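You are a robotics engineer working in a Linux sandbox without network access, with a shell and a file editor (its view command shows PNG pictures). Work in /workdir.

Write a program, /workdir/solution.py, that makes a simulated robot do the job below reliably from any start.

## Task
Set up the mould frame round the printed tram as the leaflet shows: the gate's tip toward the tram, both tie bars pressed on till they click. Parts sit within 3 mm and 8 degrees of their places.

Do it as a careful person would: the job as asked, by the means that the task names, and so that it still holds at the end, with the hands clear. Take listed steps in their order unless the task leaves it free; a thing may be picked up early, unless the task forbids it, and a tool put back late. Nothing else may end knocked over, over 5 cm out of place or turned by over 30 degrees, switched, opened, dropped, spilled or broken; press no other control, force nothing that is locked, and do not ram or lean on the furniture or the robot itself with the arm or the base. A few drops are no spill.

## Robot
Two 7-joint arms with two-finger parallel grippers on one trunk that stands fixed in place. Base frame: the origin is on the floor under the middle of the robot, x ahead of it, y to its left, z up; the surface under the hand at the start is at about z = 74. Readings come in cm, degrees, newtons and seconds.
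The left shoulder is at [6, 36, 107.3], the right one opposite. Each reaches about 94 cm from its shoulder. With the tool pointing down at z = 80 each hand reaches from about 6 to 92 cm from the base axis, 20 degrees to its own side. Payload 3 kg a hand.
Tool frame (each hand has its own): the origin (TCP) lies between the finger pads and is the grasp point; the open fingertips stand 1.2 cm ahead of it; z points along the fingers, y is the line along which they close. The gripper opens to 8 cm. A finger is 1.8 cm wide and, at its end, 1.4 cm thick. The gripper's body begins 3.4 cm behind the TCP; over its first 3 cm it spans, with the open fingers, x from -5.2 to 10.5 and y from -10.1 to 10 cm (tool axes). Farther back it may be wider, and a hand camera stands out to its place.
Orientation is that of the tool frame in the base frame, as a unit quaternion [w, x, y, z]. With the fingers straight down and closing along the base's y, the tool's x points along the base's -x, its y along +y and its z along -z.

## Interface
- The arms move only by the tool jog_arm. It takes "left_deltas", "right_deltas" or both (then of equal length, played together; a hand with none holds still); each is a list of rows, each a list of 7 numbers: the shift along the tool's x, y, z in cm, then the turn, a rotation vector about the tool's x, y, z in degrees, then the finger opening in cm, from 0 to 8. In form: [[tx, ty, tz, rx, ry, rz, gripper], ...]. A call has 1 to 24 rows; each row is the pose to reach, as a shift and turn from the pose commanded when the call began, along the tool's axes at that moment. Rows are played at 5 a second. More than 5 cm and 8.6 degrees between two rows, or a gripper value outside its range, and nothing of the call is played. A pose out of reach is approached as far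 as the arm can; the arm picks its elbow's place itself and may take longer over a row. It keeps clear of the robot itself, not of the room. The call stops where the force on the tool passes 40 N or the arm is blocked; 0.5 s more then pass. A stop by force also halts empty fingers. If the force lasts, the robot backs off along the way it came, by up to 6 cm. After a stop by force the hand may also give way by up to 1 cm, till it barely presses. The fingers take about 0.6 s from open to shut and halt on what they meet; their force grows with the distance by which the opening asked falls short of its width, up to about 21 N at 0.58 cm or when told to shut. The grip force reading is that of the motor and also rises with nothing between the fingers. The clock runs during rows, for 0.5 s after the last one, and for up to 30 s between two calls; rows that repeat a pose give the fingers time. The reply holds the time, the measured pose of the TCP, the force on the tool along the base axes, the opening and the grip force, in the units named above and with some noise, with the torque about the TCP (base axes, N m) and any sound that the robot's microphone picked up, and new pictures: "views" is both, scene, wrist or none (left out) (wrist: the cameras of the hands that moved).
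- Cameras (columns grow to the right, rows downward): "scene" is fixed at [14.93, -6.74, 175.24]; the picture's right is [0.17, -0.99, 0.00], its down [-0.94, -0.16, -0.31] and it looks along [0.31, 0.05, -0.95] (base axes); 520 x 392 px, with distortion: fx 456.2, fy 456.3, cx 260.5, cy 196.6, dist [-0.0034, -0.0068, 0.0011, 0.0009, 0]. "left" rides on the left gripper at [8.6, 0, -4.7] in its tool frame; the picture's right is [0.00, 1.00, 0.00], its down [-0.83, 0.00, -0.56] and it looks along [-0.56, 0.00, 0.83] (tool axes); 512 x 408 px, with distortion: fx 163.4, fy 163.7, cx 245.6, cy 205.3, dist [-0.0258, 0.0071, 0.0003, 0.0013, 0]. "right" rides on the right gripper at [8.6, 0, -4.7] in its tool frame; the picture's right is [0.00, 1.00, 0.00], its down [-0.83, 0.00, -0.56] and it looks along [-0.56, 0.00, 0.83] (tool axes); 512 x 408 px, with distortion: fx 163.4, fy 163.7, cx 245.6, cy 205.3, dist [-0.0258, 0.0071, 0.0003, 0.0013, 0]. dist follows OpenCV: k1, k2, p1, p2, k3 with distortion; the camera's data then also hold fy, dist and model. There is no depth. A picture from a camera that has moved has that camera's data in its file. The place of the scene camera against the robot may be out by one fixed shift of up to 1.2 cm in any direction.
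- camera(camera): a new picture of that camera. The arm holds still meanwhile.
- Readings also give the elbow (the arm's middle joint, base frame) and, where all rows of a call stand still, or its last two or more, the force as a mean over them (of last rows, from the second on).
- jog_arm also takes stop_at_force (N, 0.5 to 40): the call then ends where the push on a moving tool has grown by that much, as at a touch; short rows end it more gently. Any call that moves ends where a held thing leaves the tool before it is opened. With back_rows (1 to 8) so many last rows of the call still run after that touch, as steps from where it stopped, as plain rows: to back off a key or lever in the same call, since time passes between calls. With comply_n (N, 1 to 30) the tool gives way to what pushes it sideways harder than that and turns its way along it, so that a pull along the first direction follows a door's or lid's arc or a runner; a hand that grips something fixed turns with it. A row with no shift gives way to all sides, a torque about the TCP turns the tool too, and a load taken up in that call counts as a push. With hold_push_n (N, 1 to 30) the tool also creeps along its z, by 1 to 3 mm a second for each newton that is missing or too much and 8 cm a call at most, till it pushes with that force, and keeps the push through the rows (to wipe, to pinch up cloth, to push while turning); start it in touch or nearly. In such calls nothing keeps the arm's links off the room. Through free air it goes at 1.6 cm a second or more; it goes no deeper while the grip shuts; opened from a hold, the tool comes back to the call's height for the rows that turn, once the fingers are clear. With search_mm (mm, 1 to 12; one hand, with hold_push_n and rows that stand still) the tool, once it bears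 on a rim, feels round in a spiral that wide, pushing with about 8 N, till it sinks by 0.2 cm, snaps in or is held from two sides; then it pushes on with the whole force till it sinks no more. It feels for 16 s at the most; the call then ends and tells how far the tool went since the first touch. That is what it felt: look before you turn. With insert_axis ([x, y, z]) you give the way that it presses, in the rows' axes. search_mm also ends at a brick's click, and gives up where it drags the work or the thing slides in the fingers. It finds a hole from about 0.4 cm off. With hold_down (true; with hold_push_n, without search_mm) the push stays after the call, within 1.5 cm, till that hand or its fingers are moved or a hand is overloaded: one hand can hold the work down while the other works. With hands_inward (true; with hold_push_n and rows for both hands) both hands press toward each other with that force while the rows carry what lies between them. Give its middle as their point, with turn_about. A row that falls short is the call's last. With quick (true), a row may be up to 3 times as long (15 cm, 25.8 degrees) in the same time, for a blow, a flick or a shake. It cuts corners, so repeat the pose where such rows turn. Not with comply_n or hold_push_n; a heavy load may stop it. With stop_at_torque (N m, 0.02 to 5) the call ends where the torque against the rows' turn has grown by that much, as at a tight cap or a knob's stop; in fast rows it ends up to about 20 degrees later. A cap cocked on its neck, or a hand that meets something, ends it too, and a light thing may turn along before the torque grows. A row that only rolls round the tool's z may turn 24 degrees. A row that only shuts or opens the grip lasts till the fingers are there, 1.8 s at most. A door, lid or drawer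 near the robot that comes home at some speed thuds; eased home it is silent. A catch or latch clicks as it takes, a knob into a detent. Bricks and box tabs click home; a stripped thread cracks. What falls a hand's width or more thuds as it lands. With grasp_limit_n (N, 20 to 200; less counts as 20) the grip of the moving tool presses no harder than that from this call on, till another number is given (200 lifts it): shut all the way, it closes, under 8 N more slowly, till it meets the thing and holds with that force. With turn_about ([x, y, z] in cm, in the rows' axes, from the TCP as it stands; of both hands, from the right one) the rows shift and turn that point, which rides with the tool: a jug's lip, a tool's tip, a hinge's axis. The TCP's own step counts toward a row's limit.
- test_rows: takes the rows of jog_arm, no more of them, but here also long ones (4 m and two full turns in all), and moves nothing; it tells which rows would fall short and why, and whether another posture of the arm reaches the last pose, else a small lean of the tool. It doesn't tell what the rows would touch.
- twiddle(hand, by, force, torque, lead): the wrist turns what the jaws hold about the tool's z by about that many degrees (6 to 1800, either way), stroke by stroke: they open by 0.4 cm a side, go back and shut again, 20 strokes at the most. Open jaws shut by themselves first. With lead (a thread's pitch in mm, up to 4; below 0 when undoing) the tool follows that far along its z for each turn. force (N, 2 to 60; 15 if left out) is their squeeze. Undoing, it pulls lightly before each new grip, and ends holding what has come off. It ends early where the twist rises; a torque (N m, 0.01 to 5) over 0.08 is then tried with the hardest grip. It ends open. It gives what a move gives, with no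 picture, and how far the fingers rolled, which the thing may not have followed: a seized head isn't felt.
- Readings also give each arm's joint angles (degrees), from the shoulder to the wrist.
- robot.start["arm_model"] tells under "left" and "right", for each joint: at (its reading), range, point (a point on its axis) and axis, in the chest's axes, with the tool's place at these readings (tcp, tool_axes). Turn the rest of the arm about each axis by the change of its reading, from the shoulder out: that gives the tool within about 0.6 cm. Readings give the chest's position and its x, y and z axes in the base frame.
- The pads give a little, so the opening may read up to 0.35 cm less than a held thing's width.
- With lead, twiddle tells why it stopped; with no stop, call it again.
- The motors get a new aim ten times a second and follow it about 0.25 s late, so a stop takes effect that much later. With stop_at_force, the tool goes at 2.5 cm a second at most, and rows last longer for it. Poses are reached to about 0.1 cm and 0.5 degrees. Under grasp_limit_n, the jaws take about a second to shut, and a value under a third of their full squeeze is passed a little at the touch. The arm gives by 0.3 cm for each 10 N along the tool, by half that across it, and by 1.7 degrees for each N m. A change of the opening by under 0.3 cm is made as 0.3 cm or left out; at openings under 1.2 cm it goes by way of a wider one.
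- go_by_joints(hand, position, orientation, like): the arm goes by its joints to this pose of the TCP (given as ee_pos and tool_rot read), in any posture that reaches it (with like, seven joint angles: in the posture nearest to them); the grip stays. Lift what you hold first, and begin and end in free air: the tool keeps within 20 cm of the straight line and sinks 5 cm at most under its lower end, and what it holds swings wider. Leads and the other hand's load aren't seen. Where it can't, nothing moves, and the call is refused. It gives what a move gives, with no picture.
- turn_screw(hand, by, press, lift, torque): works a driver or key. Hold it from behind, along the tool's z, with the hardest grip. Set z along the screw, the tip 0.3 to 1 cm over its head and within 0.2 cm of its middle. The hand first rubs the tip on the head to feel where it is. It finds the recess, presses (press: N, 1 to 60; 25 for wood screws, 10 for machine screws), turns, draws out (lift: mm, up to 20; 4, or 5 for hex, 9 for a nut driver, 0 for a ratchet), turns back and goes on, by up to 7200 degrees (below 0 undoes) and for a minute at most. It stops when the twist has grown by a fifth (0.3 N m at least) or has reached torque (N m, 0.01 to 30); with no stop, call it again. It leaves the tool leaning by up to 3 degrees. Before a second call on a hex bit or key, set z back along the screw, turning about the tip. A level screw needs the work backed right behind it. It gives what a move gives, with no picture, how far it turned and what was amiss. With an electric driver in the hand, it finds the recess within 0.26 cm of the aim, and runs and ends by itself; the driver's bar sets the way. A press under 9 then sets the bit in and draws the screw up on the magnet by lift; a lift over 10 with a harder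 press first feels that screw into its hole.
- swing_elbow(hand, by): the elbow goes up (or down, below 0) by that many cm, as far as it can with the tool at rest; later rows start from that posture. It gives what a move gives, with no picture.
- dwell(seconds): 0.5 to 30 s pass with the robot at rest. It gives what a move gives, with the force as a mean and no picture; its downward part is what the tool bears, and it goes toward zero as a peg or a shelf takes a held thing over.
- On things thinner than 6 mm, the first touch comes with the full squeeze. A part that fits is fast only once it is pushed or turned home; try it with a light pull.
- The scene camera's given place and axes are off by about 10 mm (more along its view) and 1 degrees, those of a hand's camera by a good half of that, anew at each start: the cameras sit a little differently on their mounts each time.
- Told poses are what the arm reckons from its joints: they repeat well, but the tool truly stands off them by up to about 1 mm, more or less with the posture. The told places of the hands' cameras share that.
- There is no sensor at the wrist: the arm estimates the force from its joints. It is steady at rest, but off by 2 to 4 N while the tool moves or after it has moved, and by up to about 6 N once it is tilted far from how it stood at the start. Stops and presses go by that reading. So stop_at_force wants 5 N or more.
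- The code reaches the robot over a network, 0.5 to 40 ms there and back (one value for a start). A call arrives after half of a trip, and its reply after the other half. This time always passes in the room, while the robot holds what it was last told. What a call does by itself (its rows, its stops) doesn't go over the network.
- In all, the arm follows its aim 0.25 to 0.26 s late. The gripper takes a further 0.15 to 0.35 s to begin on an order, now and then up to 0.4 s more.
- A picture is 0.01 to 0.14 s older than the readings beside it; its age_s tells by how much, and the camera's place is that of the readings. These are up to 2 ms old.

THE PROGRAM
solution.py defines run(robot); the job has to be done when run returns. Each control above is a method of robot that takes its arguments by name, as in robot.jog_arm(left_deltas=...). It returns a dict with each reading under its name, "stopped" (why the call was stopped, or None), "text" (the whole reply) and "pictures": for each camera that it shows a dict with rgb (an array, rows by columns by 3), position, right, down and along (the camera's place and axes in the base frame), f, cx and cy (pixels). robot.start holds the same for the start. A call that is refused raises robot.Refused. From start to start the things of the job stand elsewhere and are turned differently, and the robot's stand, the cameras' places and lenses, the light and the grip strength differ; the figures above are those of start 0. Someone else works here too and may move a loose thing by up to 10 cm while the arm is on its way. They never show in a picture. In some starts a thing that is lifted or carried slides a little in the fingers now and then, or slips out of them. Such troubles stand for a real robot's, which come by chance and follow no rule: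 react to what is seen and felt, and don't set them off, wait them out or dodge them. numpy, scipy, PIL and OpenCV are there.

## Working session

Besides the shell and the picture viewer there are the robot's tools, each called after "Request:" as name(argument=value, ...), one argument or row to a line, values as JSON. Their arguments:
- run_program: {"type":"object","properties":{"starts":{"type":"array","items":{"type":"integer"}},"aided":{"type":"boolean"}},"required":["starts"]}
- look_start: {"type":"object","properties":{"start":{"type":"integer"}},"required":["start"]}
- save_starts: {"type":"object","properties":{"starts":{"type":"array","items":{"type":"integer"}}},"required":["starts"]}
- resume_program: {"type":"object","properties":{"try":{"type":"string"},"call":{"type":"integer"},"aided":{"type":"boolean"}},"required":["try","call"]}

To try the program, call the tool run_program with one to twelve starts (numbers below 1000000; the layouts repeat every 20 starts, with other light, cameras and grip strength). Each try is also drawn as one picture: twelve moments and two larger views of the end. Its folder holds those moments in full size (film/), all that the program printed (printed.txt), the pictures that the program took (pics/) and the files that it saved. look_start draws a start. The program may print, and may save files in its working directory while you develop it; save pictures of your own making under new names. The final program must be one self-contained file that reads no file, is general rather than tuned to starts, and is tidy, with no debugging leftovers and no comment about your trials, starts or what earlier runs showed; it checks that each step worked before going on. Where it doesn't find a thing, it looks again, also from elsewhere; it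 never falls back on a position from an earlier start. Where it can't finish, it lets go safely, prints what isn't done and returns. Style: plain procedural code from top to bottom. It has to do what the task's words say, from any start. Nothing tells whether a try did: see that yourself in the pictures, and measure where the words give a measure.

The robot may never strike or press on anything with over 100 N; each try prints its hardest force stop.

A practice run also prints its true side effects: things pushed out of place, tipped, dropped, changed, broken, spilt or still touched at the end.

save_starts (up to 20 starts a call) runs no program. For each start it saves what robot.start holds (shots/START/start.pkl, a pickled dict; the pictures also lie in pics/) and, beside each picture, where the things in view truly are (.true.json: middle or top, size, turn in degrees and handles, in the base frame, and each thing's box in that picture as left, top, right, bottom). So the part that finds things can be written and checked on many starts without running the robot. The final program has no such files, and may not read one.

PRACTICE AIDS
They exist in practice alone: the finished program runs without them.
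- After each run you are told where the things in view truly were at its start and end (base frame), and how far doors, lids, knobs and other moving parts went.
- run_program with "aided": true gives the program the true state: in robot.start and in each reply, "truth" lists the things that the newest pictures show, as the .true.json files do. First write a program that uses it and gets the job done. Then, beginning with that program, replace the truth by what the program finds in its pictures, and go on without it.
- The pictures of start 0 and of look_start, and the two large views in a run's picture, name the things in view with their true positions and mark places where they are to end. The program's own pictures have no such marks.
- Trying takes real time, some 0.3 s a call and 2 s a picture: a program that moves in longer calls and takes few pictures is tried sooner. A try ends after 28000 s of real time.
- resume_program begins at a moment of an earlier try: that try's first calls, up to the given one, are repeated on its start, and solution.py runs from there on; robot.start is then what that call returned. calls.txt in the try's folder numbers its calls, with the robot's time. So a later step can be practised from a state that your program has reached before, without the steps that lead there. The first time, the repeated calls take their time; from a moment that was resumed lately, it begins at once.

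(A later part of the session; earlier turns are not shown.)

```bash
cd /workdir; cat src/c_lying.py src/d_room.py src/e_move.py
```

```text
# ---------------------------------------------------------------- finding a part that may lie any way up

RESTS = [np.eye(4), turn("x", 90), turn("x", -90), turn("x", 180), turn("y", 90), turn("y", -90)]
LOOK_ALIKE = {  # moves of a part about its centre that hardly change its outline
    "bed": [turn("z", 180), *(shift(z=-0.58) @ turn(axis, 180) for axis in "xy")],
    "cone": RESTS[1:], "tram": RESTS[1:4], "gate": RESTS[1:4], "tie bar": RESTS[1:4],
    "long wall": [shift(1.2), shift(-1.2)], "short wall": [shift(1.2), shift(-1.2), turn("y", 90)],
}
WALL_FLIP = shift(z=WALL) @ turn("x", 180)
MARKS = {  # dark spots on a part, each with a plain spot near it and the way that both face
    "tram": [[(x, 0, 2.11), (x + 0.7, 0, 2.11), (0, 0, 1)] for x in (-1.4, 0, 1.4)]
    + [[(x, y, 1.28), (x, y, 0.6), (0, y, 0)] for x in (-1.8, -0.9, 0, 0.9, 1.8) for y in (-1, 1)],
    "tie bar": [[(x, 0, 0), (0.65 * x, 0, 0), (0, 0, -1)] for x in (-LONG_SLOT, LONG_SLOT)],
}


def rest_of(pose):
    """The number of the rest that a pose is nearest to."""
    return int(np.argmax([rest[2, :3] @ pose[2, :3] for rest in RESTS]))


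def centre(thing):
    return apply(thing.pose, SHAPES[thing.kind].middle)


def levelled(thing, most=90):
    """The pose of a thing without its slant, if that is no more than so many degrees."""
    up = thing.pose[:3, :3] @ RESTS[rest_of(thing.pose)][2, :3]
    slant = Rotation.align_vectors([0, 0, 1], up)[0].as_rotvec(degrees=True)
    if np.linalg.norm(slant) > most:
        return thing.pose
    return from_row([*centre(thing), *slant]) @ shift(*-centre(thing)) @ thing.pose


def resting(thing):
    return levelled(thing, 2.5)


def colour_cloud(kind, views, others, middle, extent):
    """A grid of points over the table, and how surely all the views that show each see a part's colour there."""
    cell = np.clip(SHAPES[kind].radius / 9, 0.2, 0.3)
    steps = np.arange(-extent, extent, cell)
    heights = np.arange(TABLE, TABLE + 8 + 1.5 * SHAPES[kind].radius, cell)
    grid = np.stack(np.meshgrid(middle[0] + steps, middle[1] + steps, heights, indexing="ij"), -1)
    plane = grid.reshape(len(steps), -1, 3)
    shown, colours = [], []
    for view in views:
        area, pixels = view.area.copy(), project(view, plane)
        for thing in others:
            if COLOURS[thing.kind] == COLOURS[kind]:
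                area[ndimage.binary_dilation(silhouette(view, SHAPES[thing.kind].solids, thing.pose), iterations=2)] = 0
        shown.append(sample(area, pixels, cv2.INTER_NEAREST) > 0)
        colours.append(sample(colour_map(view, "lying wall" if "wall" in kind else kind), pixels))
    likely = (np.multiply(shown, colours) > 0.1).sum(0) >= 2
    for view, open_to_view in zip(views, shown):
        open_to_view[likely] &= ~hidden(plane[likely], camera_pose(view)[:3, 3], others)
    sure = np.where(shown, colours, 1).min(0) * likely * (np.sum(shown, 0) >= 2)
    return grid, sure.reshape(grid.shape[:3])


def cloud_rays(points, views, random):
    """The origins and directions of some rays, spread evenly over the pictures, that pass through points."""
    eyes, targets = [], []
    for view in views:
        _, spread = np.unique((project(view, points) / 2).round(), axis=0, return_index=True)
        targets += list(random.permutation(points[spread])[:60])
        eyes += [camera_pose(view)[:3, 3]] * (len(targets) - len(eyes))
    return np.array(eyes), unit(np.subtract(targets, eyes))


def cloud_poses(kind, views, others, middle, extent, count):
    """Poses at which a part best fills its colour cloud and accounts for it, found by letting random guesses climb."""
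    grid, sure = colour_cloud(kind, views, others, middle, extent)
    if sure.sum() < 12:
        return []
    shape, random = SHAPES[kind], np.random.default_rng(0)
    skin = random.choice(shape.skin, 120) - shape.middle
    half = (shape.high - shape.low) / 2
    inner, halo = skin * (1 - 0.15 / half), skin + 0.7 * unit(skin * (abs(skin) / half) ** 4 / half ** 2)
    corners = box(*np.c_[-half, half].ravel())
    eyes, rays = cloud_rays(grid[sure > sure.max() / 2], views, random)

    def merit(places, turns):
        def seen(points):
            points = places[:, None] + points @ axes.transpose(0, 2, 1)
            return ndimage.map_coordinates(sure, ((points - grid[0, 0, 0]) / (grid[0, 0, 1, 2] - TABLE)).T, order=1).mean(0)
        axes = turns.as_matrix()
        start, way = (places[:, None] - eyes) @ axes, rays @ axes + 1e-9
        middle_at, through = start / way, (half + 0.1) / abs(way)
        hit = (middle_at - through).max(2) < (middle_at + through).min(2)
        near = (start ** 2).sum(2) - (start * way).sum(2) ** 2 < (shape.radius + 1) ** 2
        return seen(inner) - 0.4 * seen(halo) + 0.6 * ((hit.sum(1) + 1) / (near.sum(1) + 2) - 1)

    places = random.choice(grid.reshape(-1, 3), 3000, p=sure.ravel() / sure.sum())
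    turns = Rotation.from_euler("z", random.uniform(0, 7, (3000, 1)))
    turns *= Rotation.from_matrix(random.choice(RESTS, 3000)[:, :3, :3])
    scores = merit(places, turns)
    for step in np.geomspace(1, 0.1, 60):
        keep = np.argsort(-scores)[:max(int(0.93 * len(scores)), 150)]
        places, turns, scores = places[keep], turns[keep], scores[keep]
        new_places = places + random.normal(0, 0.15 * step * shape.radius, places.shape)
        new_turns = Rotation.from_rotvec(random.normal(0, 0.3 * step, places.shape)) * turns
        new_scores = merit(new_places, new_turns)
        better = new_scores > scores
        places[better], turns[better], scores[better] = new_places[better], new_turns[better], new_scores[better]
    poses, taken = [], []
    for best in np.argsort(-scores):
        pose = from_row([*places[best], *turns[best].as_rotvec(degrees=True)])
        outline = apply(pose, corners)
        if scores[best] > 0 and all(np.linalg.norm(outline[:, None] - other, axis=2).min(1).max() > 1 for other in taken):
            poses.append(pose @ shift(*-shape.middle))
            taken.append(outline)
    return poses[:count]


def mark_match(thing, views):
    """Above zero where the marks of a part show where they should, below zero where they do not."""
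    darkness = []
    for view, (mark, plain, normal) in itertools.product(views, MARKS.get(thing.kind, ())):
        points = apply(thing.pose, np.array([mark, plain], float))
        pixels = project(view, points)[None]
        facing = unit(camera_pose(view)[:3, 3] - points[0]) @ thing.pose[:3, :3] @ normal
        if facing > 0.45 and sample(view.area, pixels, cv2.INTER_NEAREST).all():
            darkness.append(1 - np.divide(*sample(view.image, pixels)[0].mean(1) + 1))
    return np.clip(np.mean(darkness) - 0.1, -0.2, 0.2) if darkness else 0.0


def poised(thing, heights):
    """Whether a part touches what is under it on all sides of its centre."""
    points = apply(thing.pose, SHAPES[thing.kind].skin)
    touching = points[points[:, 2] < TABLE + heights[map_cells(points)] + 0.25] - centre(thing)
    return len(touching) > 0 and (touching @ lathe(0, 0, (1, 0)).T).max(0).min() > -0.3


def sunk(thing, others):
    """How deep a part would reach into the table, the base or the parts on it."""
    points = apply(thing.pose, SHAPES[thing.kind].skin)
    depths = [TABLE - points[:, 2].min()]
    for other in others:
        if other.kind != "block" and apart(other.pose, thing.pose) < 20:
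            local = apply(inverse(other.pose), points)
            depths += [-(local @ faces[:, :3].T + faces[:, 3]).max(1).min() for faces in SHAPES[other.kind].planes]
    return max(depths)


def free_fit(kind, pose, views, others, heights):
    """Fits a part from a rough pose, both as it is and lying level on what is under it. Returns the better."""
    results = []
    for free in (1, 0):
        thing = make_thing(kind, pose @ turn("z", np.degrees(np.arctan2(pose[2, 1], pose[2, 0])) * (kind == "cone")))
        if not free:
            thing.pose = levelled(thing)
            points = apply(thing.pose, SHAPES[kind].skin)
            thing.pose = shift(z=TABLE + np.median(heights[map_cells(points)]) - points[:, 2].min()) @ thing.pose
        for scale, reaches in ((1, (5, 4, 3)), (0.3, (2, 1.5))):
            spread = scale * np.array([1, 1, 0.1 + free, 10 * free, 10 * free, 10])
            thing.pose, support = fit(thing, views, others, spread, reaches, shift(*centre(thing)))
        likelihood = 0.03 * (not free) + 0.15 * poised(thing, heights) - 0.2 - max(sunk(thing, others) - 0.25, 0)
        if thing.pose[2, 2] > 0.4:  # the bed's pockets add edges that are less clear than its outline
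            likelihood += 0.16 if kind == "bed" else 0.04
        merit = support + mark_match(thing, views) + likelihood
        thing.score = merit * np.sqrt(max(colour_match(thing, views, others), 0))
        results.append(thing)
    return max(results, key=lambda thing: thing.score)


def find_lying(guess, views, others):
    """The best match, with a score, for a part that close views should show near a pose, whichever way it lies."""
    kind, shape = guess.kind, SHAPES[guess.kind]
    heights = widen(paint(job.surroundings, others), 0.3)
    poses = [guess.pose, *cloud_poses(kind, views, others, centre(guess), shape.radius + 4, 6)]
    poses += [others[0].pose @ place for place in PLACES[kind] if apart(others[0].pose @ place, guess.pose) < 12]
    twins, found = [thing for thing in others if thing.kind == kind], []
    for _ in range(3):
        found += [free_fit(kind, pose, views, others, heights) for pose in poses]
        best = max(found, key=lambda thing: thing.score - any(overlap(thing, twin) for twin in twins))
        poses = [best.pose @ shift(*shape.middle) @ step @ shift(*-shape.middle) for step in [np.eye(4), *LOOK_ALIKE[kind]]]
    if "wall" in kind and best.pose[2, 2] < 0:
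        best.pose = best.pose @ WALL_FLIP
    return best


def corner_cut(view, wall, x, z):
    """How much of the corner at (x, z) is missing from a wall, or None if the view does not show it well."""
    outline = ConvexHull(project(view, apply(wall.pose, SHAPES[wall.kind].corners))).equations
    disc = np.array([(a, 0, b) for a, b in itertools.product(np.linspace(-0.25, 0.25, 40), repeat=2) if np.hypot(a, b) < 0.25])
    inward = -0.7 * np.sign([x, 0, z - 1])
    spots = [x, 0, z] + inward * np.array([(0, 0, 0), (1, 0, 0), (0, 0, 1), (1, 0, 1), (-1, 0, -1)])
    pixels = project(view, apply(wall.pose, spots[:, None] + disc))
    blue = sample(view.image[..., 2] - view.image[..., 0], pixels, cv2.INTER_CUBIC)
    inside, outside = np.median(blue[3:], axis=1)
    lack = ((pixels @ outline[:, :2].T + outline[:, 2]).max(-1) < 0).mean(1) - (blue > (inside + outside) / 2).mean(1)
    clear = sample(view.area, pixels, cv2.INTER_NEAREST).all() and inside > outside + 25 and abs(lack).max() < 0.3
    return lack[0] - lack[1:3].mean() if clear else None


def right_way_up(wall, views, others):
    """The pose of a wall, flipped if need be: the corners of its foot are cut, those of its top are sharp."""
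    cuts = {0: [], WALL: []}
    for view in views:
        seen = make_thing(wall.kind, fit(wall, [view], others, (0.2, 0.2, 0.1, 0.5, 0.5, 1), (4, 3, 2, 1.5))[0])
        for x, z in itertools.product(SHAPES[wall.kind].corners[[0, -1], 0], cuts):
            in_sight = not hidden(apply(seen.pose, np.array([[x, 0, z]])), camera_pose(view)[:3, 3], others)[0]
            if in_sight and (cut := corner_cut(view, seen, x, z)) is not None:
                cuts[z].append(cut)
    foot, top = (np.median(cut) if len(cut) > 1 else np.nan for cut in cuts.values())
    return wall.pose @ WALL_FLIP if top > foot + 0.05 * wall.pose[2, 2] else wall.pose


# ---------------------------------------------------------------- room for the hand

CELL, MAP_CORNER, MAP_SIZE = 0.1, np.array([15.0, -65.0]), (900, 1300)
MARGINS = (0.1, 0.2, 0.4, 0.8)
SQUEEZE = 6.5  # the cost of going by the bare surroundings, whose map is about 1 cm too wide
CROWDING = (SQUEEZE, 4.0, 1.5, 0.3, 0.0)


def stereo_points(view, neighbours):
    """Points above the table on which a view and its neighbours agree, found by sweeping a level plane."""
    def straighten(source):
        fx, fy, cx, cy, *distortion = source.lens
        matrix = np.array([[fx, 0, cx], [0, fy, cy], [0, 0, 1]])
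        grey = cv2.GaussianBlur(source.image.mean(2), (0, 0), 0.8)
        grey = cv2.undistort(np.where(source.area > 0, grey, -1e4).astype(np.float32), matrix, np.array(distortion))
        return grey, camera_pose(source)[:3, :3] @ np.linalg.inv(matrix), camera_pose(source)[:3, 3]

    def mean(image):
        return cv2.blur(image, (9, 9))

    grey, rays, eye = straighten(view)
    spread = np.sqrt(np.maximum(mean(grey ** 2) - mean(grey) ** 2, 1))
    others = [straighten(source) for source in neighbours]
    drops = 1 / np.linspace(1 / (eye[2] - TABLE + 2), 1 / 11, 110)
    scores = np.ones((len(drops), *grey.shape), np.float32)
    for score, drop in zip(scores, drops):
        for other, other_rays, other_eye in others:
            warp = np.linalg.inv(other_rays) @ (rays - np.outer(eye - other_eye, rays[2]) / drop)
            moved = cv2.warpPerspective(other, warp, grey.shape[::-1], borderValue=-1e4,
                                        flags=cv2.INTER_LINEAR | cv2.WARP_INVERSE_MAP)
            likeness = mean(grey * moved) - mean(grey) * mean(moved)
            variance = (spread ** 2 + mean(moved ** 2) - mean(moved) ** 2) / 2
            np.minimum(score, np.where(mean(moved) > 0, likeness / np.maximum(variance, 1), 0), out=score)
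    level, best = scores.argmax(0), scores.max(0)
    scores[abs(np.arange(len(drops), dtype=np.int16)[:, None, None] - level.astype(np.int16)) < 8] = 0
    sure = (best > 0.8) & (best > scores.max(0) + 0.1) & (spread > 4) & (mean(grey) > 0)
    agreeing = sum(np.roll(sure, step, (0, 1)) & (abs(np.roll(level, step, (0, 1)) - level) < 3)
                   for step in np.ndindex(5, 5))
    rows, columns = np.nonzero(sure & (agreeing > 14))
    directions = np.c_[columns, rows, np.ones(len(rows))] @ rays.T
    points = eye - directions * (drops[level[rows, columns]] / directions[:, 2])[:, None]
    return points[(directions[:, 2] < -0.2) & (points[:, 2] > TABLE + 1.5)]


def map_cells(points):
    cells = ((points[..., :2] - MAP_CORNER) / CELL).round().astype(int)
    return tuple(np.clip(cells, 0, np.array(MAP_SIZE) - 1).T)


def paint(heights, things):
    """Raises a height map to the tops of things."""
    heights = heights.copy()
    solids = [apply(thing.pose, solid) for thing in things for solid in SHAPES[thing.kind].solids]
    layer = np.zeros(MAP_SIZE, np.float32)
    for solid in sorted(solids, key=lambda solid: solid[:, 2].max()):
        outline = ((solid[:, :2] - MAP_CORNER) / CELL * 16)[:, ::-1].astype(np.int32)
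        cv2.fillConvexPoly(layer, cv2.convexHull(outline), float(solid[:, 2].max() - TABLE), cv2.LINE_8, 4)
    return np.maximum(heights, layer)


def widen(heights, margin):
    size = 2 * round(margin / CELL) + 1
    return cv2.dilate(heights, cv2.getStructuringElement(cv2.MORPH_ELLIPSE, (size, size)))


def map_surroundings(points, views, things):
    """The heights of whatever stands about and is none of the known things, and where the mat lies."""
    axes = [corner + 0.5 * (np.arange(size // 5) + 0.4) for corner, size in zip(MAP_CORNER, MAP_SIZE)]
    grid = np.stack(np.meshgrid(*axes, [TABLE], indexing="ij"), -1)[:, :, 0]
    mat = cv2.resize(colour_at("mat", grid, views, things), MAP_SIZE[::-1]) > 0.6
    known = widen(paint(np.zeros(MAP_SIZE, np.float32), things), 2.0) > 0
    _, which, counts = np.unique((points / 1.2).round(), axis=0, return_inverse=True, return_counts=True)
    points = points[(counts[which.ravel()] > 5) & ~(mat | known)[map_cells(points)]]
    heights = np.zeros(MAP_SIZE, np.float32)
    np.maximum.at(heights, map_cells(points), points[:, 2] - TABLE)
    heights = cv2.morphologyEx(heights, cv2.MORPH_CLOSE, np.ones((31, 31), np.uint8))
    heights = np.maximum(heights, cv2.morphologyEx(heights * (heights > 9), cv2.MORPH_CLOSE, np.ones((1, 131), np.uint8)))
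    patches, _ = ndimage.label(cv2.erode(mat.astype(np.uint8), np.ones((11, 11), np.uint8)))
    largest = patches == np.argmax(np.bincount(patches.ravel())[1:]) + 1
    mat = cv2.fillConvexPoly(np.zeros(MAP_SIZE, np.uint8), cv2.convexHull(cv2.findNonZero(largest.astype(np.uint8))), 1)
    return np.maximum(widen(heights, 0.2), widen(heights * (heights > 9), 0.8)), mat > 0


def make_room(things):
    """Height maps of everything: a bare one, then one widened by each of the margins."""
    bare = paint(-widen(-job.surroundings, 1.0), things)
    heights = paint(job.surroundings, things)
    return [widen(bare, MARGINS[0])] + [widen(heights, margin) for margin in MARGINS]


def crowding(room, tool, opening, load=()):
    """The cost of how close the hand and its load come to anything at a pose, or on the way straight down to it."""
    fingers = FINGER_SKIN + np.sign(FINGER_SKIN) * [0, opening / 2, 0]
    points = apply(tool, np.vstack([fingers, BODY_SKIN, *load]))
    cells, height, least = map_cells(points), points[:, 2] - TABLE, np.inf
    for cost, heights in zip(CROWDING, room):
        if (height - heights[cells]).min() < 0.1:
            break
        least = cost
    return least


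# ---------------------------------------------------------------- moving

UPPER_ARM, FOREARM, WRIST_OFFSET, HAND = 32.66, 39.28, 8.8, 20.7
GIVE = 0.03  # cm for each newton
NATURAL_POSTURE = [0, 0, 0, 135, 0, 45, 0]


def reading(hand, name):
    return np.array(job.reply[f"{hand}_{name}"], float)


def tool_pose(hand):
    pose = shift(*reading(hand, "ee_pos"))
    pose[:3, :3] = Rotation.from_quat(np.roll(reading(hand, "tool_rot"), -1)).as_matrix()
    return pose


def take_view(hand):
    picture = job.robot.camera(camera=hand)["pictures"][hand]
    view = make_view(hand, picture, tool_pose(hand), float(reading(hand, "grip_width")))
    view.area = open_area(view)
    return view


def shoulder(hand):
    return np.array(job.robot.start["chest position"]) + job.robot.start["arm_model"][hand]["point"][1]


def heading(hand, pose):
    """The tool's turn about the vertical, and how far that is from the middle of the wrist's range."""
    x, y, _ = pose[:3, 3] - shoulder(hand)
    middle = np.degrees(np.arctan2(y, x)) - 45 * SIDE[hand]
    _, _, sine, cosine = Rotation.from_matrix((pose @ DOWN)[:3, :3]).as_quat()
    roll = (2 * np.degrees(np.arctan2(sine, cosine)) - middle + 180) % 360 - 180
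    return middle + roll, roll


def arm_shape(hand, pose):
    """For a pose of the tool: the distance from shoulder to wrist, and the wrist's bend with the elbow up."""
    axis = pose[:3, 2]
    arm = pose[:3, 3] - HAND * axis - shoulder(hand)
    along, across = arm @ axis, np.linalg.norm(np.cross(arm, axis)) - WRIST_OFFSET
    span = np.hypot(along, across)
    cosine = (span ** 2 + FOREARM ** 2 - UPPER_ARM ** 2) / (2 * span * FOREARM)
    return span, np.degrees(np.arctan2(across, along) - np.arccos(np.clip(cosine, -1, 1))) - 12


def posture_cost(hand, tool):
    """How awkward it is for an arm to bring the tool straight down to a pose."""
    roll, over = abs(heading(hand, tool)[1]), -SIDE[hand] * tool[1, 3]
    span, bend = arm_shape(hand, tool)
    spare, fold = UPPER_ARM + FOREARM - span, min(span, arm_shape(hand, shift(z=9) @ tool)[0])
    outward = tool[:2, 2] @ unit(tool[:2, 3] - shoulder(hand)[:2])  # leaning so brings the wrist down to the table
    roll += 0.6 * max(np.degrees(np.arccos(-tool[2, 2].clip(-1, 1))) - 40, 0)
    if roll > 162 or spare < 0.8 or over > 38 or fold < 19.5 or bend < -20 or outward > 0.75:
        return np.inf
    excess = np.maximum([roll - 130, 5 - spare, over + 5, over - 20, 22.5 - fold, -3 - bend], 0)
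    return 0.002 * roll + excess @ [0.03, 0.15, 0.01, 0.1, 1.0, 0.1]


def path(hand, start, goal, stride=4.0):
    """Poses on a straight line, turning the way round that the wrist can."""
    yaws = [heading(hand, pose)[0] for pose in (start, goal)]
    if gap(start, goal)[1] < 20:
        yaws[1] = yaws[0] + (yaws[1] - yaws[0] + 180) % 360 - 180
    leans = [to_row(turn("z", -yaw) @ pose @ DOWN)[3:] for yaw, pose in zip(yaws, (start, goal))]
    angle = abs(yaws[1] - yaws[0]) + np.linalg.norm(leans[1] - leans[0])
    count = int(max(gap(start, goal)[0] / stride, angle / 8)) + 1
    ends = [np.r_[pose[:3, 3], yaw, lean] for pose, yaw, lean in zip((start, goal), yaws, leans)]
    return [shift(*step[:3]) @ turn("z", step[3]) @ from_row([0, 0, 0, *step[4:]]) @ DOWN
            for step in np.linspace(*ends, count + 1)[1:]]


def jog(hand, poses, **options):
    """Plays poses as rows. Returns why the arm stopped short, or None."""
    for first in range(0, len(poses), 20):
        batch = poses[first:first + 20]
        rows = [[*map(float, to_row(inverse(job.aim[hand]) @ pose)), float(job.opening[hand])] for pose in batch]
        job.reply = job.robot.jog_arm(**{f"{hand}_deltas": rows}, **options)
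        job.aim[hand] = tool_pose(hand) if job.reply["stopped"] else batch[-1]
        job.clicked |= "snap" in job.reply["text"].partition("heard:")[2]
        if job.load and (reading(job.load.hand, "grip_width") < 0.15 or "left the tool" in job.reply["text"]):
            job.load, job.focus = None, tool_pose(hand)[:2, 3]
            raise Setback("it slipped out of the fingers")
        if job.reply["stopped"]:
            return job.reply["stopped"]
    return None


def move(hand, goal, stride=4.0):
    """Moves straight through free air."""
    for _ in range(3):
        stopped = jog(hand, path(hand, job.aim[hand], goal, stride) + [goal])
        check(not stopped, f"the arm was stopped ({stopped})")
        miss = to_row(inverse(goal) @ tool_pose(hand))
        if np.linalg.norm(miss[:3]) < 0.2 and np.linalg.norm(miss[3:]) < 1.0:
            job.aim[hand] = goal @ from_row(0.2 * miss)
            return
        job.aim[hand] = tool_pose(hand)
    check(np.linalg.norm(miss[:3]) < 1 and np.linalg.norm(miss[3:]) < 4, "the arm fell short of its aim")


def creep(hand, goal, force=8, stride=0.5):
    """Moves slowly toward a pose till the tool gets there or meets something. Returns how far short it is."""
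    for _ in range(3):
        stopped = jog(hand, path(hand, job.aim[hand], goal, stride) + [goal], stop_at_force=force)
        short = gap(goal, tool_pose(hand))[0]
        if stopped or short < 0.3:
            break
        job.aim[hand] = tool_pose(hand)
    return short


def lower(hand, goal):
    """Creeps down to a pose that should be free."""
    check(creep(hand, goal) < 0.25, "the hand met something on its way down")


def bear_down(hand, force, seconds, **options):
    """Pushes with a force for a while, then takes the strain off the arm again."""
    stopped = jog(hand, [job.aim[hand]] * int(5 * seconds), hold_push_n=force, **options)
    here = tool_pose(hand)
    if not stopped:
        job.aim[hand] = shift(z=-GIVE * reading(hand, "wrist_force")[2]) @ here
        jog(hand, [here] * 2)


def set_opening(hand, opening):
    job.opening[hand] = opening
    jog(hand, [job.aim[hand]] * 3)
    return float(reading(hand, "grip_width"))


def above(x, y, height):
    """The tool pointing down at a height over the table."""
    return shift(x, y, TABLE + height) @ DOWN


def parking(hand):
    return above(32, 60 * SIDE[hand], 36)


def travel(hand, goal, opening, lowest=12, also=()):
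    """Goes to a pose over everything that stands in the way: up, across and straight down.
    The other hand makes way first, and the fingers take their new opening on the way across."""
    other = next(name for name in SIDE if name != hand)
    if gap(job.aim[other], parking(other))[0] > 2 and gap(goal, parking(hand))[0] > 2:
        travel(other, parking(other), 8.0, 24)
    room = make_room([*job.things, *also])
    load = [apply(job.load.in_hand, SHAPES[job.load.part.kind].skin)] if job.load else []
    for height in np.arange(lowest, max(lowest + 1, 32), 2):
        ends = [shift(z=max(TABLE + height - pose[2, 3], 0)) @ pose for pose in (job.aim[hand], goal)]
        if not any(crowding(room, shift(z=-1.5) @ pose, 8, load) for pose in path(hand, *ends, 1.5)):
            break
    if gap(job.aim[hand], ends[0])[0] > 0.1:
        move(hand, ends[0])
    job.opening[hand] = opening
    move(hand, ends[1])
    if crowding(room, goal, opening) >= SQUEEZE:
        lower(hand, goal)
    elif gap(ends[1], goal)[0] > 0.01:
        move(hand, goal)


def untangle(hand):
    """Brings an arm whose shoulder or wrist has wound itself up back to its natural posture."""
    if abs(reading(hand, "joint angles")[[0, 2, 4]]).max() < 75:
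        return
    ready = above(46, 28 * SIDE[hand], 36)
    try:
        travel(hand, ready, 8.0, 36)
    except Setback:
        check(tool_pose(hand)[2, 3] > TABLE + 24, "the arm cannot get clear")
    job.reply = job.robot.go_by_joints(hand=hand, position=ready[:3, 3].tolist(), orientation=[0, 0, 1, 0],
                                       like=NATURAL_POSTURE)
    job.aim[hand] = tool_pose(hand)
```

```bash
cd /workdir; cat src/g_survey.py src/h_plan.py
```

```text
# ---------------------------------------------------------------- looking round

def view_from(hand, pose):
    travel(hand, pose, 8.0, pose[2, 3] - TABLE)
    return take_view(hand)


def side_view(hand, thing, angles=(90, -90, 60, -60, 120, -120)):
    """A picture of a thing from across its length, which shows its ends and its height."""
    room, options = make_room(job.things), []
    for angle, back, height in itertools.product(angles, (5, 0), (14, 20)):
        pose = upright(shift(*centre(thing) - thing.pose[:3, 3]) @ thing.pose @ turn("z", 90))
        pose = pose @ turn("z", angle - 90) @ shift(-back) @ DOWN
        pose[2, 3] = TABLE + height
        cost = 0.02 * abs(abs(angle) - 90) - 0.1 * back + 0.1 * height + 0.003 * gap(job.aim[hand], pose)[1]
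        options.append((cost + posture_cost(hand, pose) + crowding(room, shift(z=-1) @ pose, 8), pose))
    cost, pose = min(options, key=lambda option: option[0])
    check(cost < np.inf, "it cannot be seen from the side")
    return view_from(hand, pose)


def views_round(thing):
    """Close pictures of a thing from as many as four sides."""
    room, spot, views = make_room(job.things + [thing]), centre(thing), []
    hand = "left" if spot[1] > 0 else "right"
    middle, roll = heading(hand, shift(*spot) @ DOWN)
    for angle in (-125, -40, 40, 125):
        options = []
        for swing, back, height in itertools.product((0, 20, -20), (2, -3, 7), (10, 13, 16, 20)):
            pose = shift(*spot[:2], max(spot[2] - 1, TABLE) + height) @ turn("z", middle - roll + angle + swing)
            pose = pose @ shift(-back) @ DOWN
            cost = 0.02 * abs(swing) + 0.2 * abs(back - 2) + 0.2 * height + posture_cost(hand, pose)
            options.append((cost + 3 * crowding(room, shift(z=-1) @ pose, 8), pose))
        cost, pose = min(options, key=lambda option: option[0])
        if cost < 8:
            travel(hand, pose, 8.0, pose[2, 3] - TABLE, [thing])
            views.append(take_view(hand))
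    return views


def sweep(hand, nearer):
    """Pictures from high up over this hand's half of the table."""
    inner = {"left": 8, "right": -2}[hand]
    stations = [(44, inner + 12 * SIDE[hand], 28)]
    stations += [(54 + 6 * (i % 2), inner + (24 - 6 * i) * SIDE[hand], 30) for i in range(5)]
    return [view_from(hand, above(x - nearer, y, height)) for x, y, height in stations]


def find_base(views):
    """Finds the base and, roughly, how the camera of these views sits on its hand."""
    hand, results = views[0].hand, []
    job.mount[hand] = np.eye(4)
    for pose in footprint_peaks("base", np.eye(4), views, [], (58, 0), 40, 6):
        for angle in (0, 180):
            job.mount[hand] = np.eye(4)
            base = make_thing("base", pose @ turn("z", angle))
            base.pose, support = fit(base, views, [], (1, 1, 0, 0, 0, 5), (8, 6, 4, 3, 2, 1.5), None, (0.5,) * 6)
            arrow = apply(base.pose, np.array([[[9.25, 0, PLATE]]]))
            red = max(sample(colour_map(view, "gate"), project(view, arrow))[0, 0] for view in views)
            results.append((support + 0.1 * red, base, job.mount[hand]))
    score, base, job.mount[hand] = max(results, key=lambda result: result[0], default=(0, None, np.eye(4)))
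    check(score > 0.55, "the base is not to be seen")
    return base


def circle(hand, base):
    """Pictures of the base from the sides that the wrist can turn to."""
    views = []
    sides = [base.pose @ turn("z", angle) @ DOWN for angle in (0, 90, 180, 270)]
    for side in sorted(sides, key=lambda pose: heading(hand, pose)[1] * -SIDE[hand]):
        for back, height in ((0, 11.5), (6, 15)):
            pose = shift(z=height) @ side @ shift(-back)
            if abs(heading(hand, pose)[1]) < 150 and posture_cost(hand, pose) < np.inf:
                move(hand, pose)
                views.append(take_view(hand))
    return views


def calibrate(hand, base, views, high_views):
    """Learns from views of the base, taken from several sides, how the camera truly sits on the hand.
    The high views leave open how far the camera and the base are both shifted, so such shifts are tried."""
    rough_pose, rough_mount, told = base.pose, job.mount[hand], high_views[0].told
    for offset in sorted(itertools.product((0, 0.7, -0.7, 1.4, -1.4), repeat=2), key=np.linalg.norm):
        base.pose, job.mount[hand] = shift(*offset) @ rough_pose, inverse(told) @ shift(*offset) @ told @ rough_mount
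        for reaches in ((12, 10, 8, 6, 4, 3), (3, 2, 2, 1.5, 1.5)):
            base.pose, _ = fit(base, views + high_views[::2], [], (1, 1, 0, 0, 0, 2), reaches, None, (0.7,) * 6)
            for view in views + high_views:
                view.area = open_area(view)
        if min(fit(base, [view], [], (0,) * 6, (1.5,))[1] for view in views) > 0.5:
            job.base[hand] = base.pose
            return
    raise Setback("the base does not look as it should")


def loose(kind):
    return [thing for thing in job.things if thing.kind == kind and thing.place is None]


def besides(part):
    return [thing for thing in job.things if thing is not part]


def missing(kind):
    return len(PLACES[kind]) - sum(thing.kind == kind for thing in job.things)


def survey(nearer):
    """Learns where the base, the parts and the obstacles are."""
    views, points = [], []
    for hand in ("right", "left"):
        high = sweep(hand, nearer)
        base = find_base(high)
        calibrate(hand, base, circle(hand, base), high)
        views += high
        points += [stereo_points(high[i], [high[i - 1], high[i + 1]]) for i in range(2, len(high) - 1)]
    job.things = [base, *find_rack(views, [base], (58, 0), 42)]
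    for kind in SMALL_PARTS:
        job.things += find(kind, views, job.things, (58, 0), 42, missing(kind))
    job.surroundings, job.mat = map_surroundings(np.vstack(points), views, job.things)


def refit(thing, views):
    """Sharpens the pose of a resting thing. Returns how well the views show it there."""
    others = besides(thing)
    trial = make_thing(thing.kind, thing.pose)
    free = thing.kind != "cone" or abs(thing.pose[2, 2]) < 0.9
    trial.pose, _ = fit(trial, views, others, (0.5, 0.5, 0.05, 0.3, 0.3, 5 * free), (6, 4, 3))
    trial.pose, support = fit(trial, views, others, (0.2, 0.2, 0.05, 0.5, 0.5, 2 * free), (2, 1.5, 1.5))
    score = support * colour_match(trial, views, others)
    if score > FAINT:
        thing.pose = trial.pose
    return score


def locate(kind, views, middle, extent):
    """Looks closely at the places where a missing part was left or seems to be. Adds it to the known things if it is there."""
    guesses = [job.left] if job.left and job.left.kind == kind else []
    if "wall" not in kind:
        guesses += find(kind, views, job.things, middle, extent, 1, 2 * CLEAR)
    guesses += [make_thing(kind, pose) for pose in cloud_poses(kind, views, job.things, middle, extent, 30)]
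    guesses += [job.taken] if job.taken and job.taken.kind == kind else []
    tried = []
    for guess in guesses:
        fresh = all(np.linalg.norm(centre(guess) - centre(other)) > 3 for other in tried)
        if fresh and (len(tried) < 3 or guess is job.taken):
            tried.append(guess)
            close = views_round(guess)
            part = find_lying(guess, close, job.things) if len(close) > 1 else None
            if part and part.score > 0.45 and not any(overlap(part, other) for other in loose(kind)):
                job.things.append(part)
                return True
    return False


def look_again(points):
    """Takes new pictures round some points and brings what is known of the loose things there up to date."""
    views = []
    for x, y in points:
        hand = "left" if y > 0 else "right"
        untangle(hand)
        views += [view_from(hand, above(np.clip(x + dx, 36, 66), np.clip(y + dy, -42, 42), 26))
                  for dx, dy in ((-4, -8), (8, 0), (-4, 8))]
    middle = np.mean(points, axis=0)
    extent = 16 + abs(points - middle).max()
    for thing in job.things[1:]:
        near = abs(thing.pose[:2, 3] - middle).max() < extent
        if near and thing.place is None and refit(thing, views) <= FAINT:
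            job.things = besides(thing)
    rack = loose("block") + [wall for wall in loose("long wall") + loose("short wall") if rest_of(wall.pose) == 0]
    if not loose("block") or missing("long wall") or missing("short wall"):
        others = [thing for thing in job.things if not any(thing is piece for piece in rack)]
        found = find_rack(views, others, middle, extent + 6)
        if len(found) > len(rack):
            job.things = others + found
    for kind in PLACES:
        while missing(kind) > 0 and locate(kind, views, middle, extent + 4):
            job.left = job.taken = None


# ---------------------------------------------------------------- choosing a grasp

GRIPS = {  # heights of the grasp point over the part's foot, its offsets along the part, the turns that look alike
    "bed": ((1.45, 1.9, 2.3), (0, 1.5, 3, 4.5), (0,)),
    "cone": ((1.35, 1.55, 1.75), (0, 0.45), range(0, 360, 15)),
    "tram": ((1.9, 2.2, 2.55), (0, 0.8, 1.6), (0, 180)),
    "gate": ((1.9, 2.2, 2.55), (0,), (0,)),
    "long wall": ((4.55, 5.0), (0, 1, 2), (0, 180)),
    "short wall": ((4.55, 5.0), (0, 0.6), (0, 180)),
    "tie bar": ((1.35, 1.6, 1.9), (0, 1, 2, 3.1), (0, 180)),
}
DETOUR_COST = 2.5


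@functools.cache
def grasp_options(kind):
    """The ways to hold a part, cheapest first. Grip is the tool's pose on the part as the fingers come down,
    hold once they are shut: a part that is taken askew turns between them, and must be set down again."""
    heights, offsets, alike = GRIPS[kind]
    skews = (0,) if kind == "cone" or "wall" in kind else (0, 15, -15, 30, -30) + (45, -45) * (kind == "tie bar")
    options = []
    for yaw in sorted({0, 180, *alike, *((90, 270) if kind in ("tram", "gate") else ())}):
        crosswise = kind != "cone" and yaw % 180 > 0
        width = np.ptp(apply(turn("z", -yaw), SHAPES[kind].corners)[:, 1])
        along = {0} if crosswise else {*offsets, *(-x for x in offsets)}
        for offset, height, lean, skew in itertools.product(along, heights, (0, 10, -10, 20, -20, 30, 40), skews):
            spot = shift(-0.99 * (kind == "gate" and crosswise)) @ turn("z", yaw) @ shift(offset, 0, height)
            hold, grip = (spot @ turn("z", angle) @ turn("y", lean) @ DOWN for angle in (0, skew))
            span = (width + (1.8 + 0.03 * abs(lean)) * abs(np.sin(np.radians(skew)))) / np.cos(np.radians(skew))
            for spare in (1.4, 0.8):
                cost = (2 * abs(offset) / max(*offsets, 0.1) + 2 * (height - heights[0]) + 0.07 * abs(lean)
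                        + 0.6 * (spare < 1) + 1.5 * crosswise + 0.04 * abs(skew))
                if span + spare <= 8 and not (skew and crosswise):
                    options.append(SimpleNamespace(cost=cost, grip=grip, hold=hold, width=width, span=span,
                                                   opening=max(span + spare, 1.3), laid=np.eye(4), after=np.eye(4),
                                                   direct=not skew and not (kind == "gate" and crosswise)))
    return sorted(options, key=lambda option: option.cost)


def turns_left(kind, pose):
    """How many quarter turns in the hand it takes to set a part upright. A long one cannot be held by its ends."""
    rest = rest_of(pose)
    if rest == 0 or rest == 3 and "wall" in kind:
        return 0
    return 2 if rest == 3 or rest < 3 and SHAPES[kind].radius > 4 else 1


def hand_depths(lean):
    """How far the fingers and the rest of the hand reach below the grasp point when the tool leans."""
    return [-apply(turn("y", lean) @ DOWN, skin)[:, 2].min() for skin in (FINGER_SKIN, BODY_SKIN)]


def grasp_points(corners, face, lean, pitch):
    """Good grasp points, with their costs, on a part that is taken at a lean and set down pitched about the y axis.
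    Corners and face (the smaller of the two that the pads meet) are about the part's centre."""
    cell, tool = 0.05, turn("y", lean) @ DOWN
    reach = np.linalg.norm(corners[:, ::2], axis=1).max() + 1.5
    steps = np.arange(-reach, reach, cell)
    local = np.stack(np.meshgrid(steps, [0], steps, indexing="ij"), -1)[:, 0]
    touched = np.zeros(local.shape[:2], np.float32)
    outline = (apply(inverse(tool), face)[:, ::-2] + reach) / cell
    cv2.fillConvexPoly(touched, cv2.convexHull((outline * 16).astype(np.int32)), cell ** 2, cv2.LINE_8, 4)
    area = cv2.boxFilter(touched, -1, (38, 36), anchor=(14, 18), normalize=False, borderType=cv2.BORDER_CONSTANT)
    points = apply(tool, local)
    cost = (1 + 0.1 * np.linalg.norm(points, axis=-1)) / np.sqrt(np.maximum(area, 1e-4))
    cost[(area < 0.07) | (local[..., 2] > apply(inverse(tool), corners)[:, 2].min() + 3)] = np.inf
    for angle in (0, pitch):
        fingers, body = hand_depths(lean + angle)
        height = apply(turn("y", angle), points)[..., 2] - apply(turn("y", angle), corners)[:, 2].min()
        cost[(height < fingers + 0.11) | (height < body + 0.35)] = np.inf
    chosen = []
    while len(chosen) < 6 and cost.min() < np.inf:
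        best = np.unravel_index(cost.argmin(), cost.shape)
        chosen.append((cost[best], points[best]))
        cost[np.linalg.norm(points - points[best], axis=-1) < 0.15 * reach] = np.inf
    return chosen


@functools.cache
def turn_options(kind, rest):
    """The ways to hold a part that is not upright, cheapest first. Laid is its pose as it is set down again:
    turned nearer to upright (a squat part drops the last degrees by itself) or, failing that, as it lay."""
    shape, options = SHAPES[kind], []
    for yaw in (0, 90, 180, 270):
        lying = turn("z", yaw) @ RESTS[rest] @ shift(*-shape.middle)
        corners = apply(lying, shape.corners)
        width = np.ptp(corners[:, 1])
        face = min((corners[side * corners[:, 1] > width / 2 - 0.03] for side in (1, -1)),
                   key=lambda face: np.ptp(face[:, ::2], axis=0).prod())
        for pitch in (0, 90, -90, 80, -80, 70, -70) if width < 7 else ():
            after, short = turn("y", 90 * np.sign(pitch)) @ lying, -abs(pitch) % 90
            points = apply(after, shape.corners) - apply(after, shape.skin.mean(0))
            foot = points[points[:, 2] < points[:, 2].min() + 0.1]
            tipping = np.degrees(np.arctan2(np.ptp(foot[:, 0]), np.ptp(points[:, 2])))
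            stands = (foot[:, :2].min(0) < 0).all() and (foot[:, :2].max(0) > 0).all() and short < 0.6 * tipping
            if pitch and not (stands and turns_left(kind, after) < turns_left(kind, lying)):
                continue
            laid = shift(z=-apply(turn("y", pitch), corners)[:, 2].min()) @ turn("y", pitch) @ lying
            for lean in range(max(-50, -50 - pitch), min(81, 81 - pitch), 10):
                for cost, point in grasp_points(corners, face, lean, pitch):
                    grip = inverse(lying) @ shift(*point) @ turn("y", lean) @ DOWN
                    cost += 0.06 * short + 3e-4 * (lean ** 2 + (lean + pitch) ** 2)
                    options += [SimpleNamespace(cost=cost + 0.6 * (spare < 1), grip=grip, hold=grip, width=width, span=width,
                                                opening=width + spare, laid=laid, after=after, pitch=pitch)
                                for spare in (1.4, 0.8)]
    least = min(option.cost for option in options if option.pitch)
    for option in options:
        option.cost = option.cost - least if option.pitch else option.cost + 4
    return sorted(options, key=lambda option: option.cost)


def reach_cost(hand, tool):
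    """How awkward a pose of the tool is for an arm, the more so where it has failed before."""
    return posture_cost(hand, tool) + 3 * sum(apart(tool, pose) < 1.2 and gap(tool, pose)[1] < 13 for pose in job.failed)


def release_opening(option):
    return max(option.width + 0.7, 1.3)


def sight_cost(kind, pose, grip):
    """How much of a part the base would hide from the camera of the hand that holds it."""
    eye = apply(pose @ grip, np.array([8.6, 0, -4.7]))
    return 1.5 * hidden(apply(shift(z=0.7) @ pose, SHAPES[kind].corners[::3]), eye, job.things[:1]).mean()


def best_goal(kind, hand, option, goals, room, limit):
    """The cheapest of the goals at which a part held so can be set down, with its cost."""
    best = limit, None
    for cost, goal in sorted(((posture_cost(hand, goal @ option.grip), goal) for goal in goals), key=lambda c: c[0]):
        if cost < best[0]:
            cost += 0.2 * crowding(room, goal @ option.grip, release_opening(option))
        if cost < best[0]:
            cost += sight_cost(kind, goal, option.grip)
        if cost < best[0]:
            best = cost, goal
    return best


def plan_turn(part, room, limit):
    """The best hand and grasp for a part that is not upright, if one costs less than the limit."""
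    best, pose = None, resting(part)
    for option in turn_options(part.kind, rest_of(pose)):
        if option.cost >= limit:
            break
        tool = pose @ option.grip
        cost, hand = min((option.cost + reach_cost(hand, tool), hand) for hand in SIDE)
        if cost < limit and (cost := cost + crowding(room, tool, option.opening)) < limit:
            limit = cost
            best = SimpleNamespace(**{**vars(option), "cost": cost}, part=part, hand=hand, start=tool, goal=None)
    return best


def plan_grasp(part, place, room, limit):
    """The best hand and grasp for a part, if one costs less than the limit.
    Its goal is None where the part must first be set down in the open."""
    if turns_left(part.kind, part.pose):
        return plan_turn(part, room, limit)
    goals = [job.things[0].pose @ place @ turn("z", angle) for angle in GRIPS[part.kind][2]]
    detour = np.inf if "wall" in part.kind else DETOUR_COST
    best, pose = None, resting(part)
    for option in grasp_options(part.kind):
        least = option.cost + (0 if option.direct else detour)
        if least >= limit:
            continue
        tool = pose @ option.grip
        costs = {hand: reach_cost(hand, tool) for hand in SIDE}
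        if least + min(costs.values()) >= limit:
            continue
        extra = crowding(room, tool, option.opening)
        if least + min(costs.values()) + extra >= limit:
            continue
        extra += sight_cost(part.kind, part.pose, option.grip)
        if not option.direct:
            extra += 10 * np.mean(room[0][map_cells(apply(tool @ inverse(option.hold), SHAPES[part.kind].skin))] > 0)
        for hand in SIDE:
            cost = option.cost + costs[hand] + extra
            if cost < limit:
                onward, goal = best_goal(part.kind, hand, option, goals * option.direct, room,
                                         min(detour, limit - cost + 0.01))
                if cost + onward < limit:
                    limit = cost + onward
                    best = SimpleNamespace(**{**vars(option), "cost": limit}, part=part, hand=hand, start=tool, goal=goal)
    return best


def free_steps(part, place, room):
    """Straight slides over the table that bring a part to where it can be grasped, best first."""
    outline = apply(part.pose, SHAPES[part.kind].skin)
    steps = []
    for angle in np.radians(np.arange(0, 360, 15)):
        way = np.array([np.cos(angle), np.sin(angle), 0])
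        touching = np.inf
        for distance in np.arange(0, 15.1, 0.5):
            cells = map_cells(outline + way * distance)
            before, touching = touching, np.count_nonzero(room[0][cells])
            if touching > before or not on_table(part.pose[:3, 3] + way * distance):
                break
            if distance in (2, 3.5, 5, 7, 9.5, 12, 15) and not room[-2][cells].any():
                plan = plan_grasp(make_thing(part.kind, shift(*way * distance) @ part.pose), place, room, 3.6)
                if plan:
                    steps.append((plan.cost + 0.25 * distance, way * distance))
    return sorted(steps, key=lambda step: step[0])


def on_table(point):
    """Whether a point lies on the mat or close by it."""
    return any(job.mat[map_cells(point + offset)] for offset in rect(-2.5, 2.5, -2.5, 2.5, 0))


def plan_push(part, place, room, limit):
    """The best way to push a part, from the side with the closed fingertips, to where it can be grasped."""
    corners = apply(part.pose, SHAPES[part.kind].corners)
    corners = corners[corners[:, 2] < TABLE + 0.8] if part.kind == "gate" else corners
    faces = ConvexHull(corners[:, :2] - part.pose[:2, 3]).equations
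    best, beside_part = SimpleNamespace(cost=limit, hand=None), make_room([part])
    for step_cost, step in free_steps(part, place, room):
        way = unit(step)
        face = faces[np.argmax(faces[:, :2] @ way[:2] / faces[:, 2])]
        inward, slant = np.r_[-face[:2], 0], -face[:2] @ way[:2]
        contact = part.pose[:3, 3] + way * face[2] / slant
        if slant < 0.8:
            continue
        for lean, yaw in itertools.product((0, 15, -15, 30, 45), range(0, 360, 15)):
            cost = step_cost + 8 * (1 - slant) + 0.05 * abs(lean)
            if cost >= best.cost:
                break
            tool = turn("z", np.degrees(np.arctan2(inward[1], inward[0])) + yaw) @ turn("y", lean) @ DOWN
            tips = apply(tool, FINGER_SKIN)
            tool = shift(z=0.4 - tips[:, 2].min()) @ tool
            tips = apply(tool, FINGER_SKIN)
            tips = tips[tips[:, 2] < SHAPES[part.kind].high[2]]
            leading = tips[tips @ inward > (tips @ inward).max() - 0.04].mean(0)
            tool = shift(*(contact - leading)[:2], TABLE) @ tool
            start, end = shift(*-0.35 * inward) @ tool, shift(*step) @ tool
            posture, hand = min((max(reach_cost(hand, start), posture_cost(hand, end)), hand) for hand in SIDE)
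            cost += posture + 0.5 * (yaw % 90 > 0) + 3 * max(leading[2] - 0.8, 0)
            tight = 0
            for pose in [end, start] + [shift(*step * share) @ tool for share in np.linspace(0, 1, 8)[:-1]]:
                if cost + tight < best.cost:
                    tight = max(tight, crowding(room, pose, 0))
            if cost + tight < best.cost and crowding(beside_part, start, 0) < np.inf:
                best = SimpleNamespace(cost=cost + tight, part=part, hand=hand, start=start, end=end)
    return best if best.hand else None


def open_spot(load, place, room):
    """A pose on the bare mat to which a held part can be taken, and from which it can be taken further.
    Returns it with the pose in which the part then comes to rest."""
    free = cv2.distanceTransform((job.mat & (room[1] == 0)).astype(np.uint8), cv2.DIST_L2, 5)[::20, ::20] * CELL
    kind, spots = load.part.kind, []
    sunk = apply(load.after, SHAPES[kind].corners)[:, 2].min()
    for cell, yaw in itertools.product(np.argsort(-free, axis=None)[:60], range(0, 360, 30)):
        spot = shift(*MAP_CORNER + np.array(np.unravel_index(cell, free.shape)) * 20 * CELL, TABLE) @ turn("z", yaw)
        spots.append((posture_cost(load.hand, spot @ load.laid @ load.hold) - 0.2 * free.flat[cell], spot))
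    best = np.inf, None, None
    for cost, spot in sorted(spots, key=lambda option: option[0]):
        pose, after = spot @ load.laid, spot @ shift(z=-sunk) @ load.after
        if cost < best[0] and not room[-1][map_cells(apply(pose, SHAPES[kind].skin))].any():
            cost += crowding(room, pose @ load.hold, load.opening)
            if cost < best[0]:
                plan = plan_grasp(make_thing(kind, after), place, room, min(best[0] - cost, DETOUR_COST))
                best = min(best, (cost + (plan.cost if plan else 8), pose, after), key=lambda option: option[0])
    check(best[0] < np.inf, "there is no room to set it down")
    return best[1:]


PLACES = {  # where the parts go, in the frame's axes
    "bed": [shift(0, 0, PLATE)],
    "cone": [shift(u, v, PLATE + BED) for u, v in BED_STUDS],
    "tram": [shift(TRAM_POCKET, 0, PLATE + POCKET)],
    "gate": [shift(GATE_POCKET, 0, PLATE + POCKET)],
    "long wall": [shift(0, side * LONG_SLOT, PLATE) for side in (1, -1)],
    "short wall": [shift(side * SHORT_SLOT, 0, PLATE) @ turn("z", 90) for side in (1, -1)],
    "tie bar": [shift(side * SHORT_SLOT, 0, POST) @ turn("z", 90) for side in (1, -1)],
}
```

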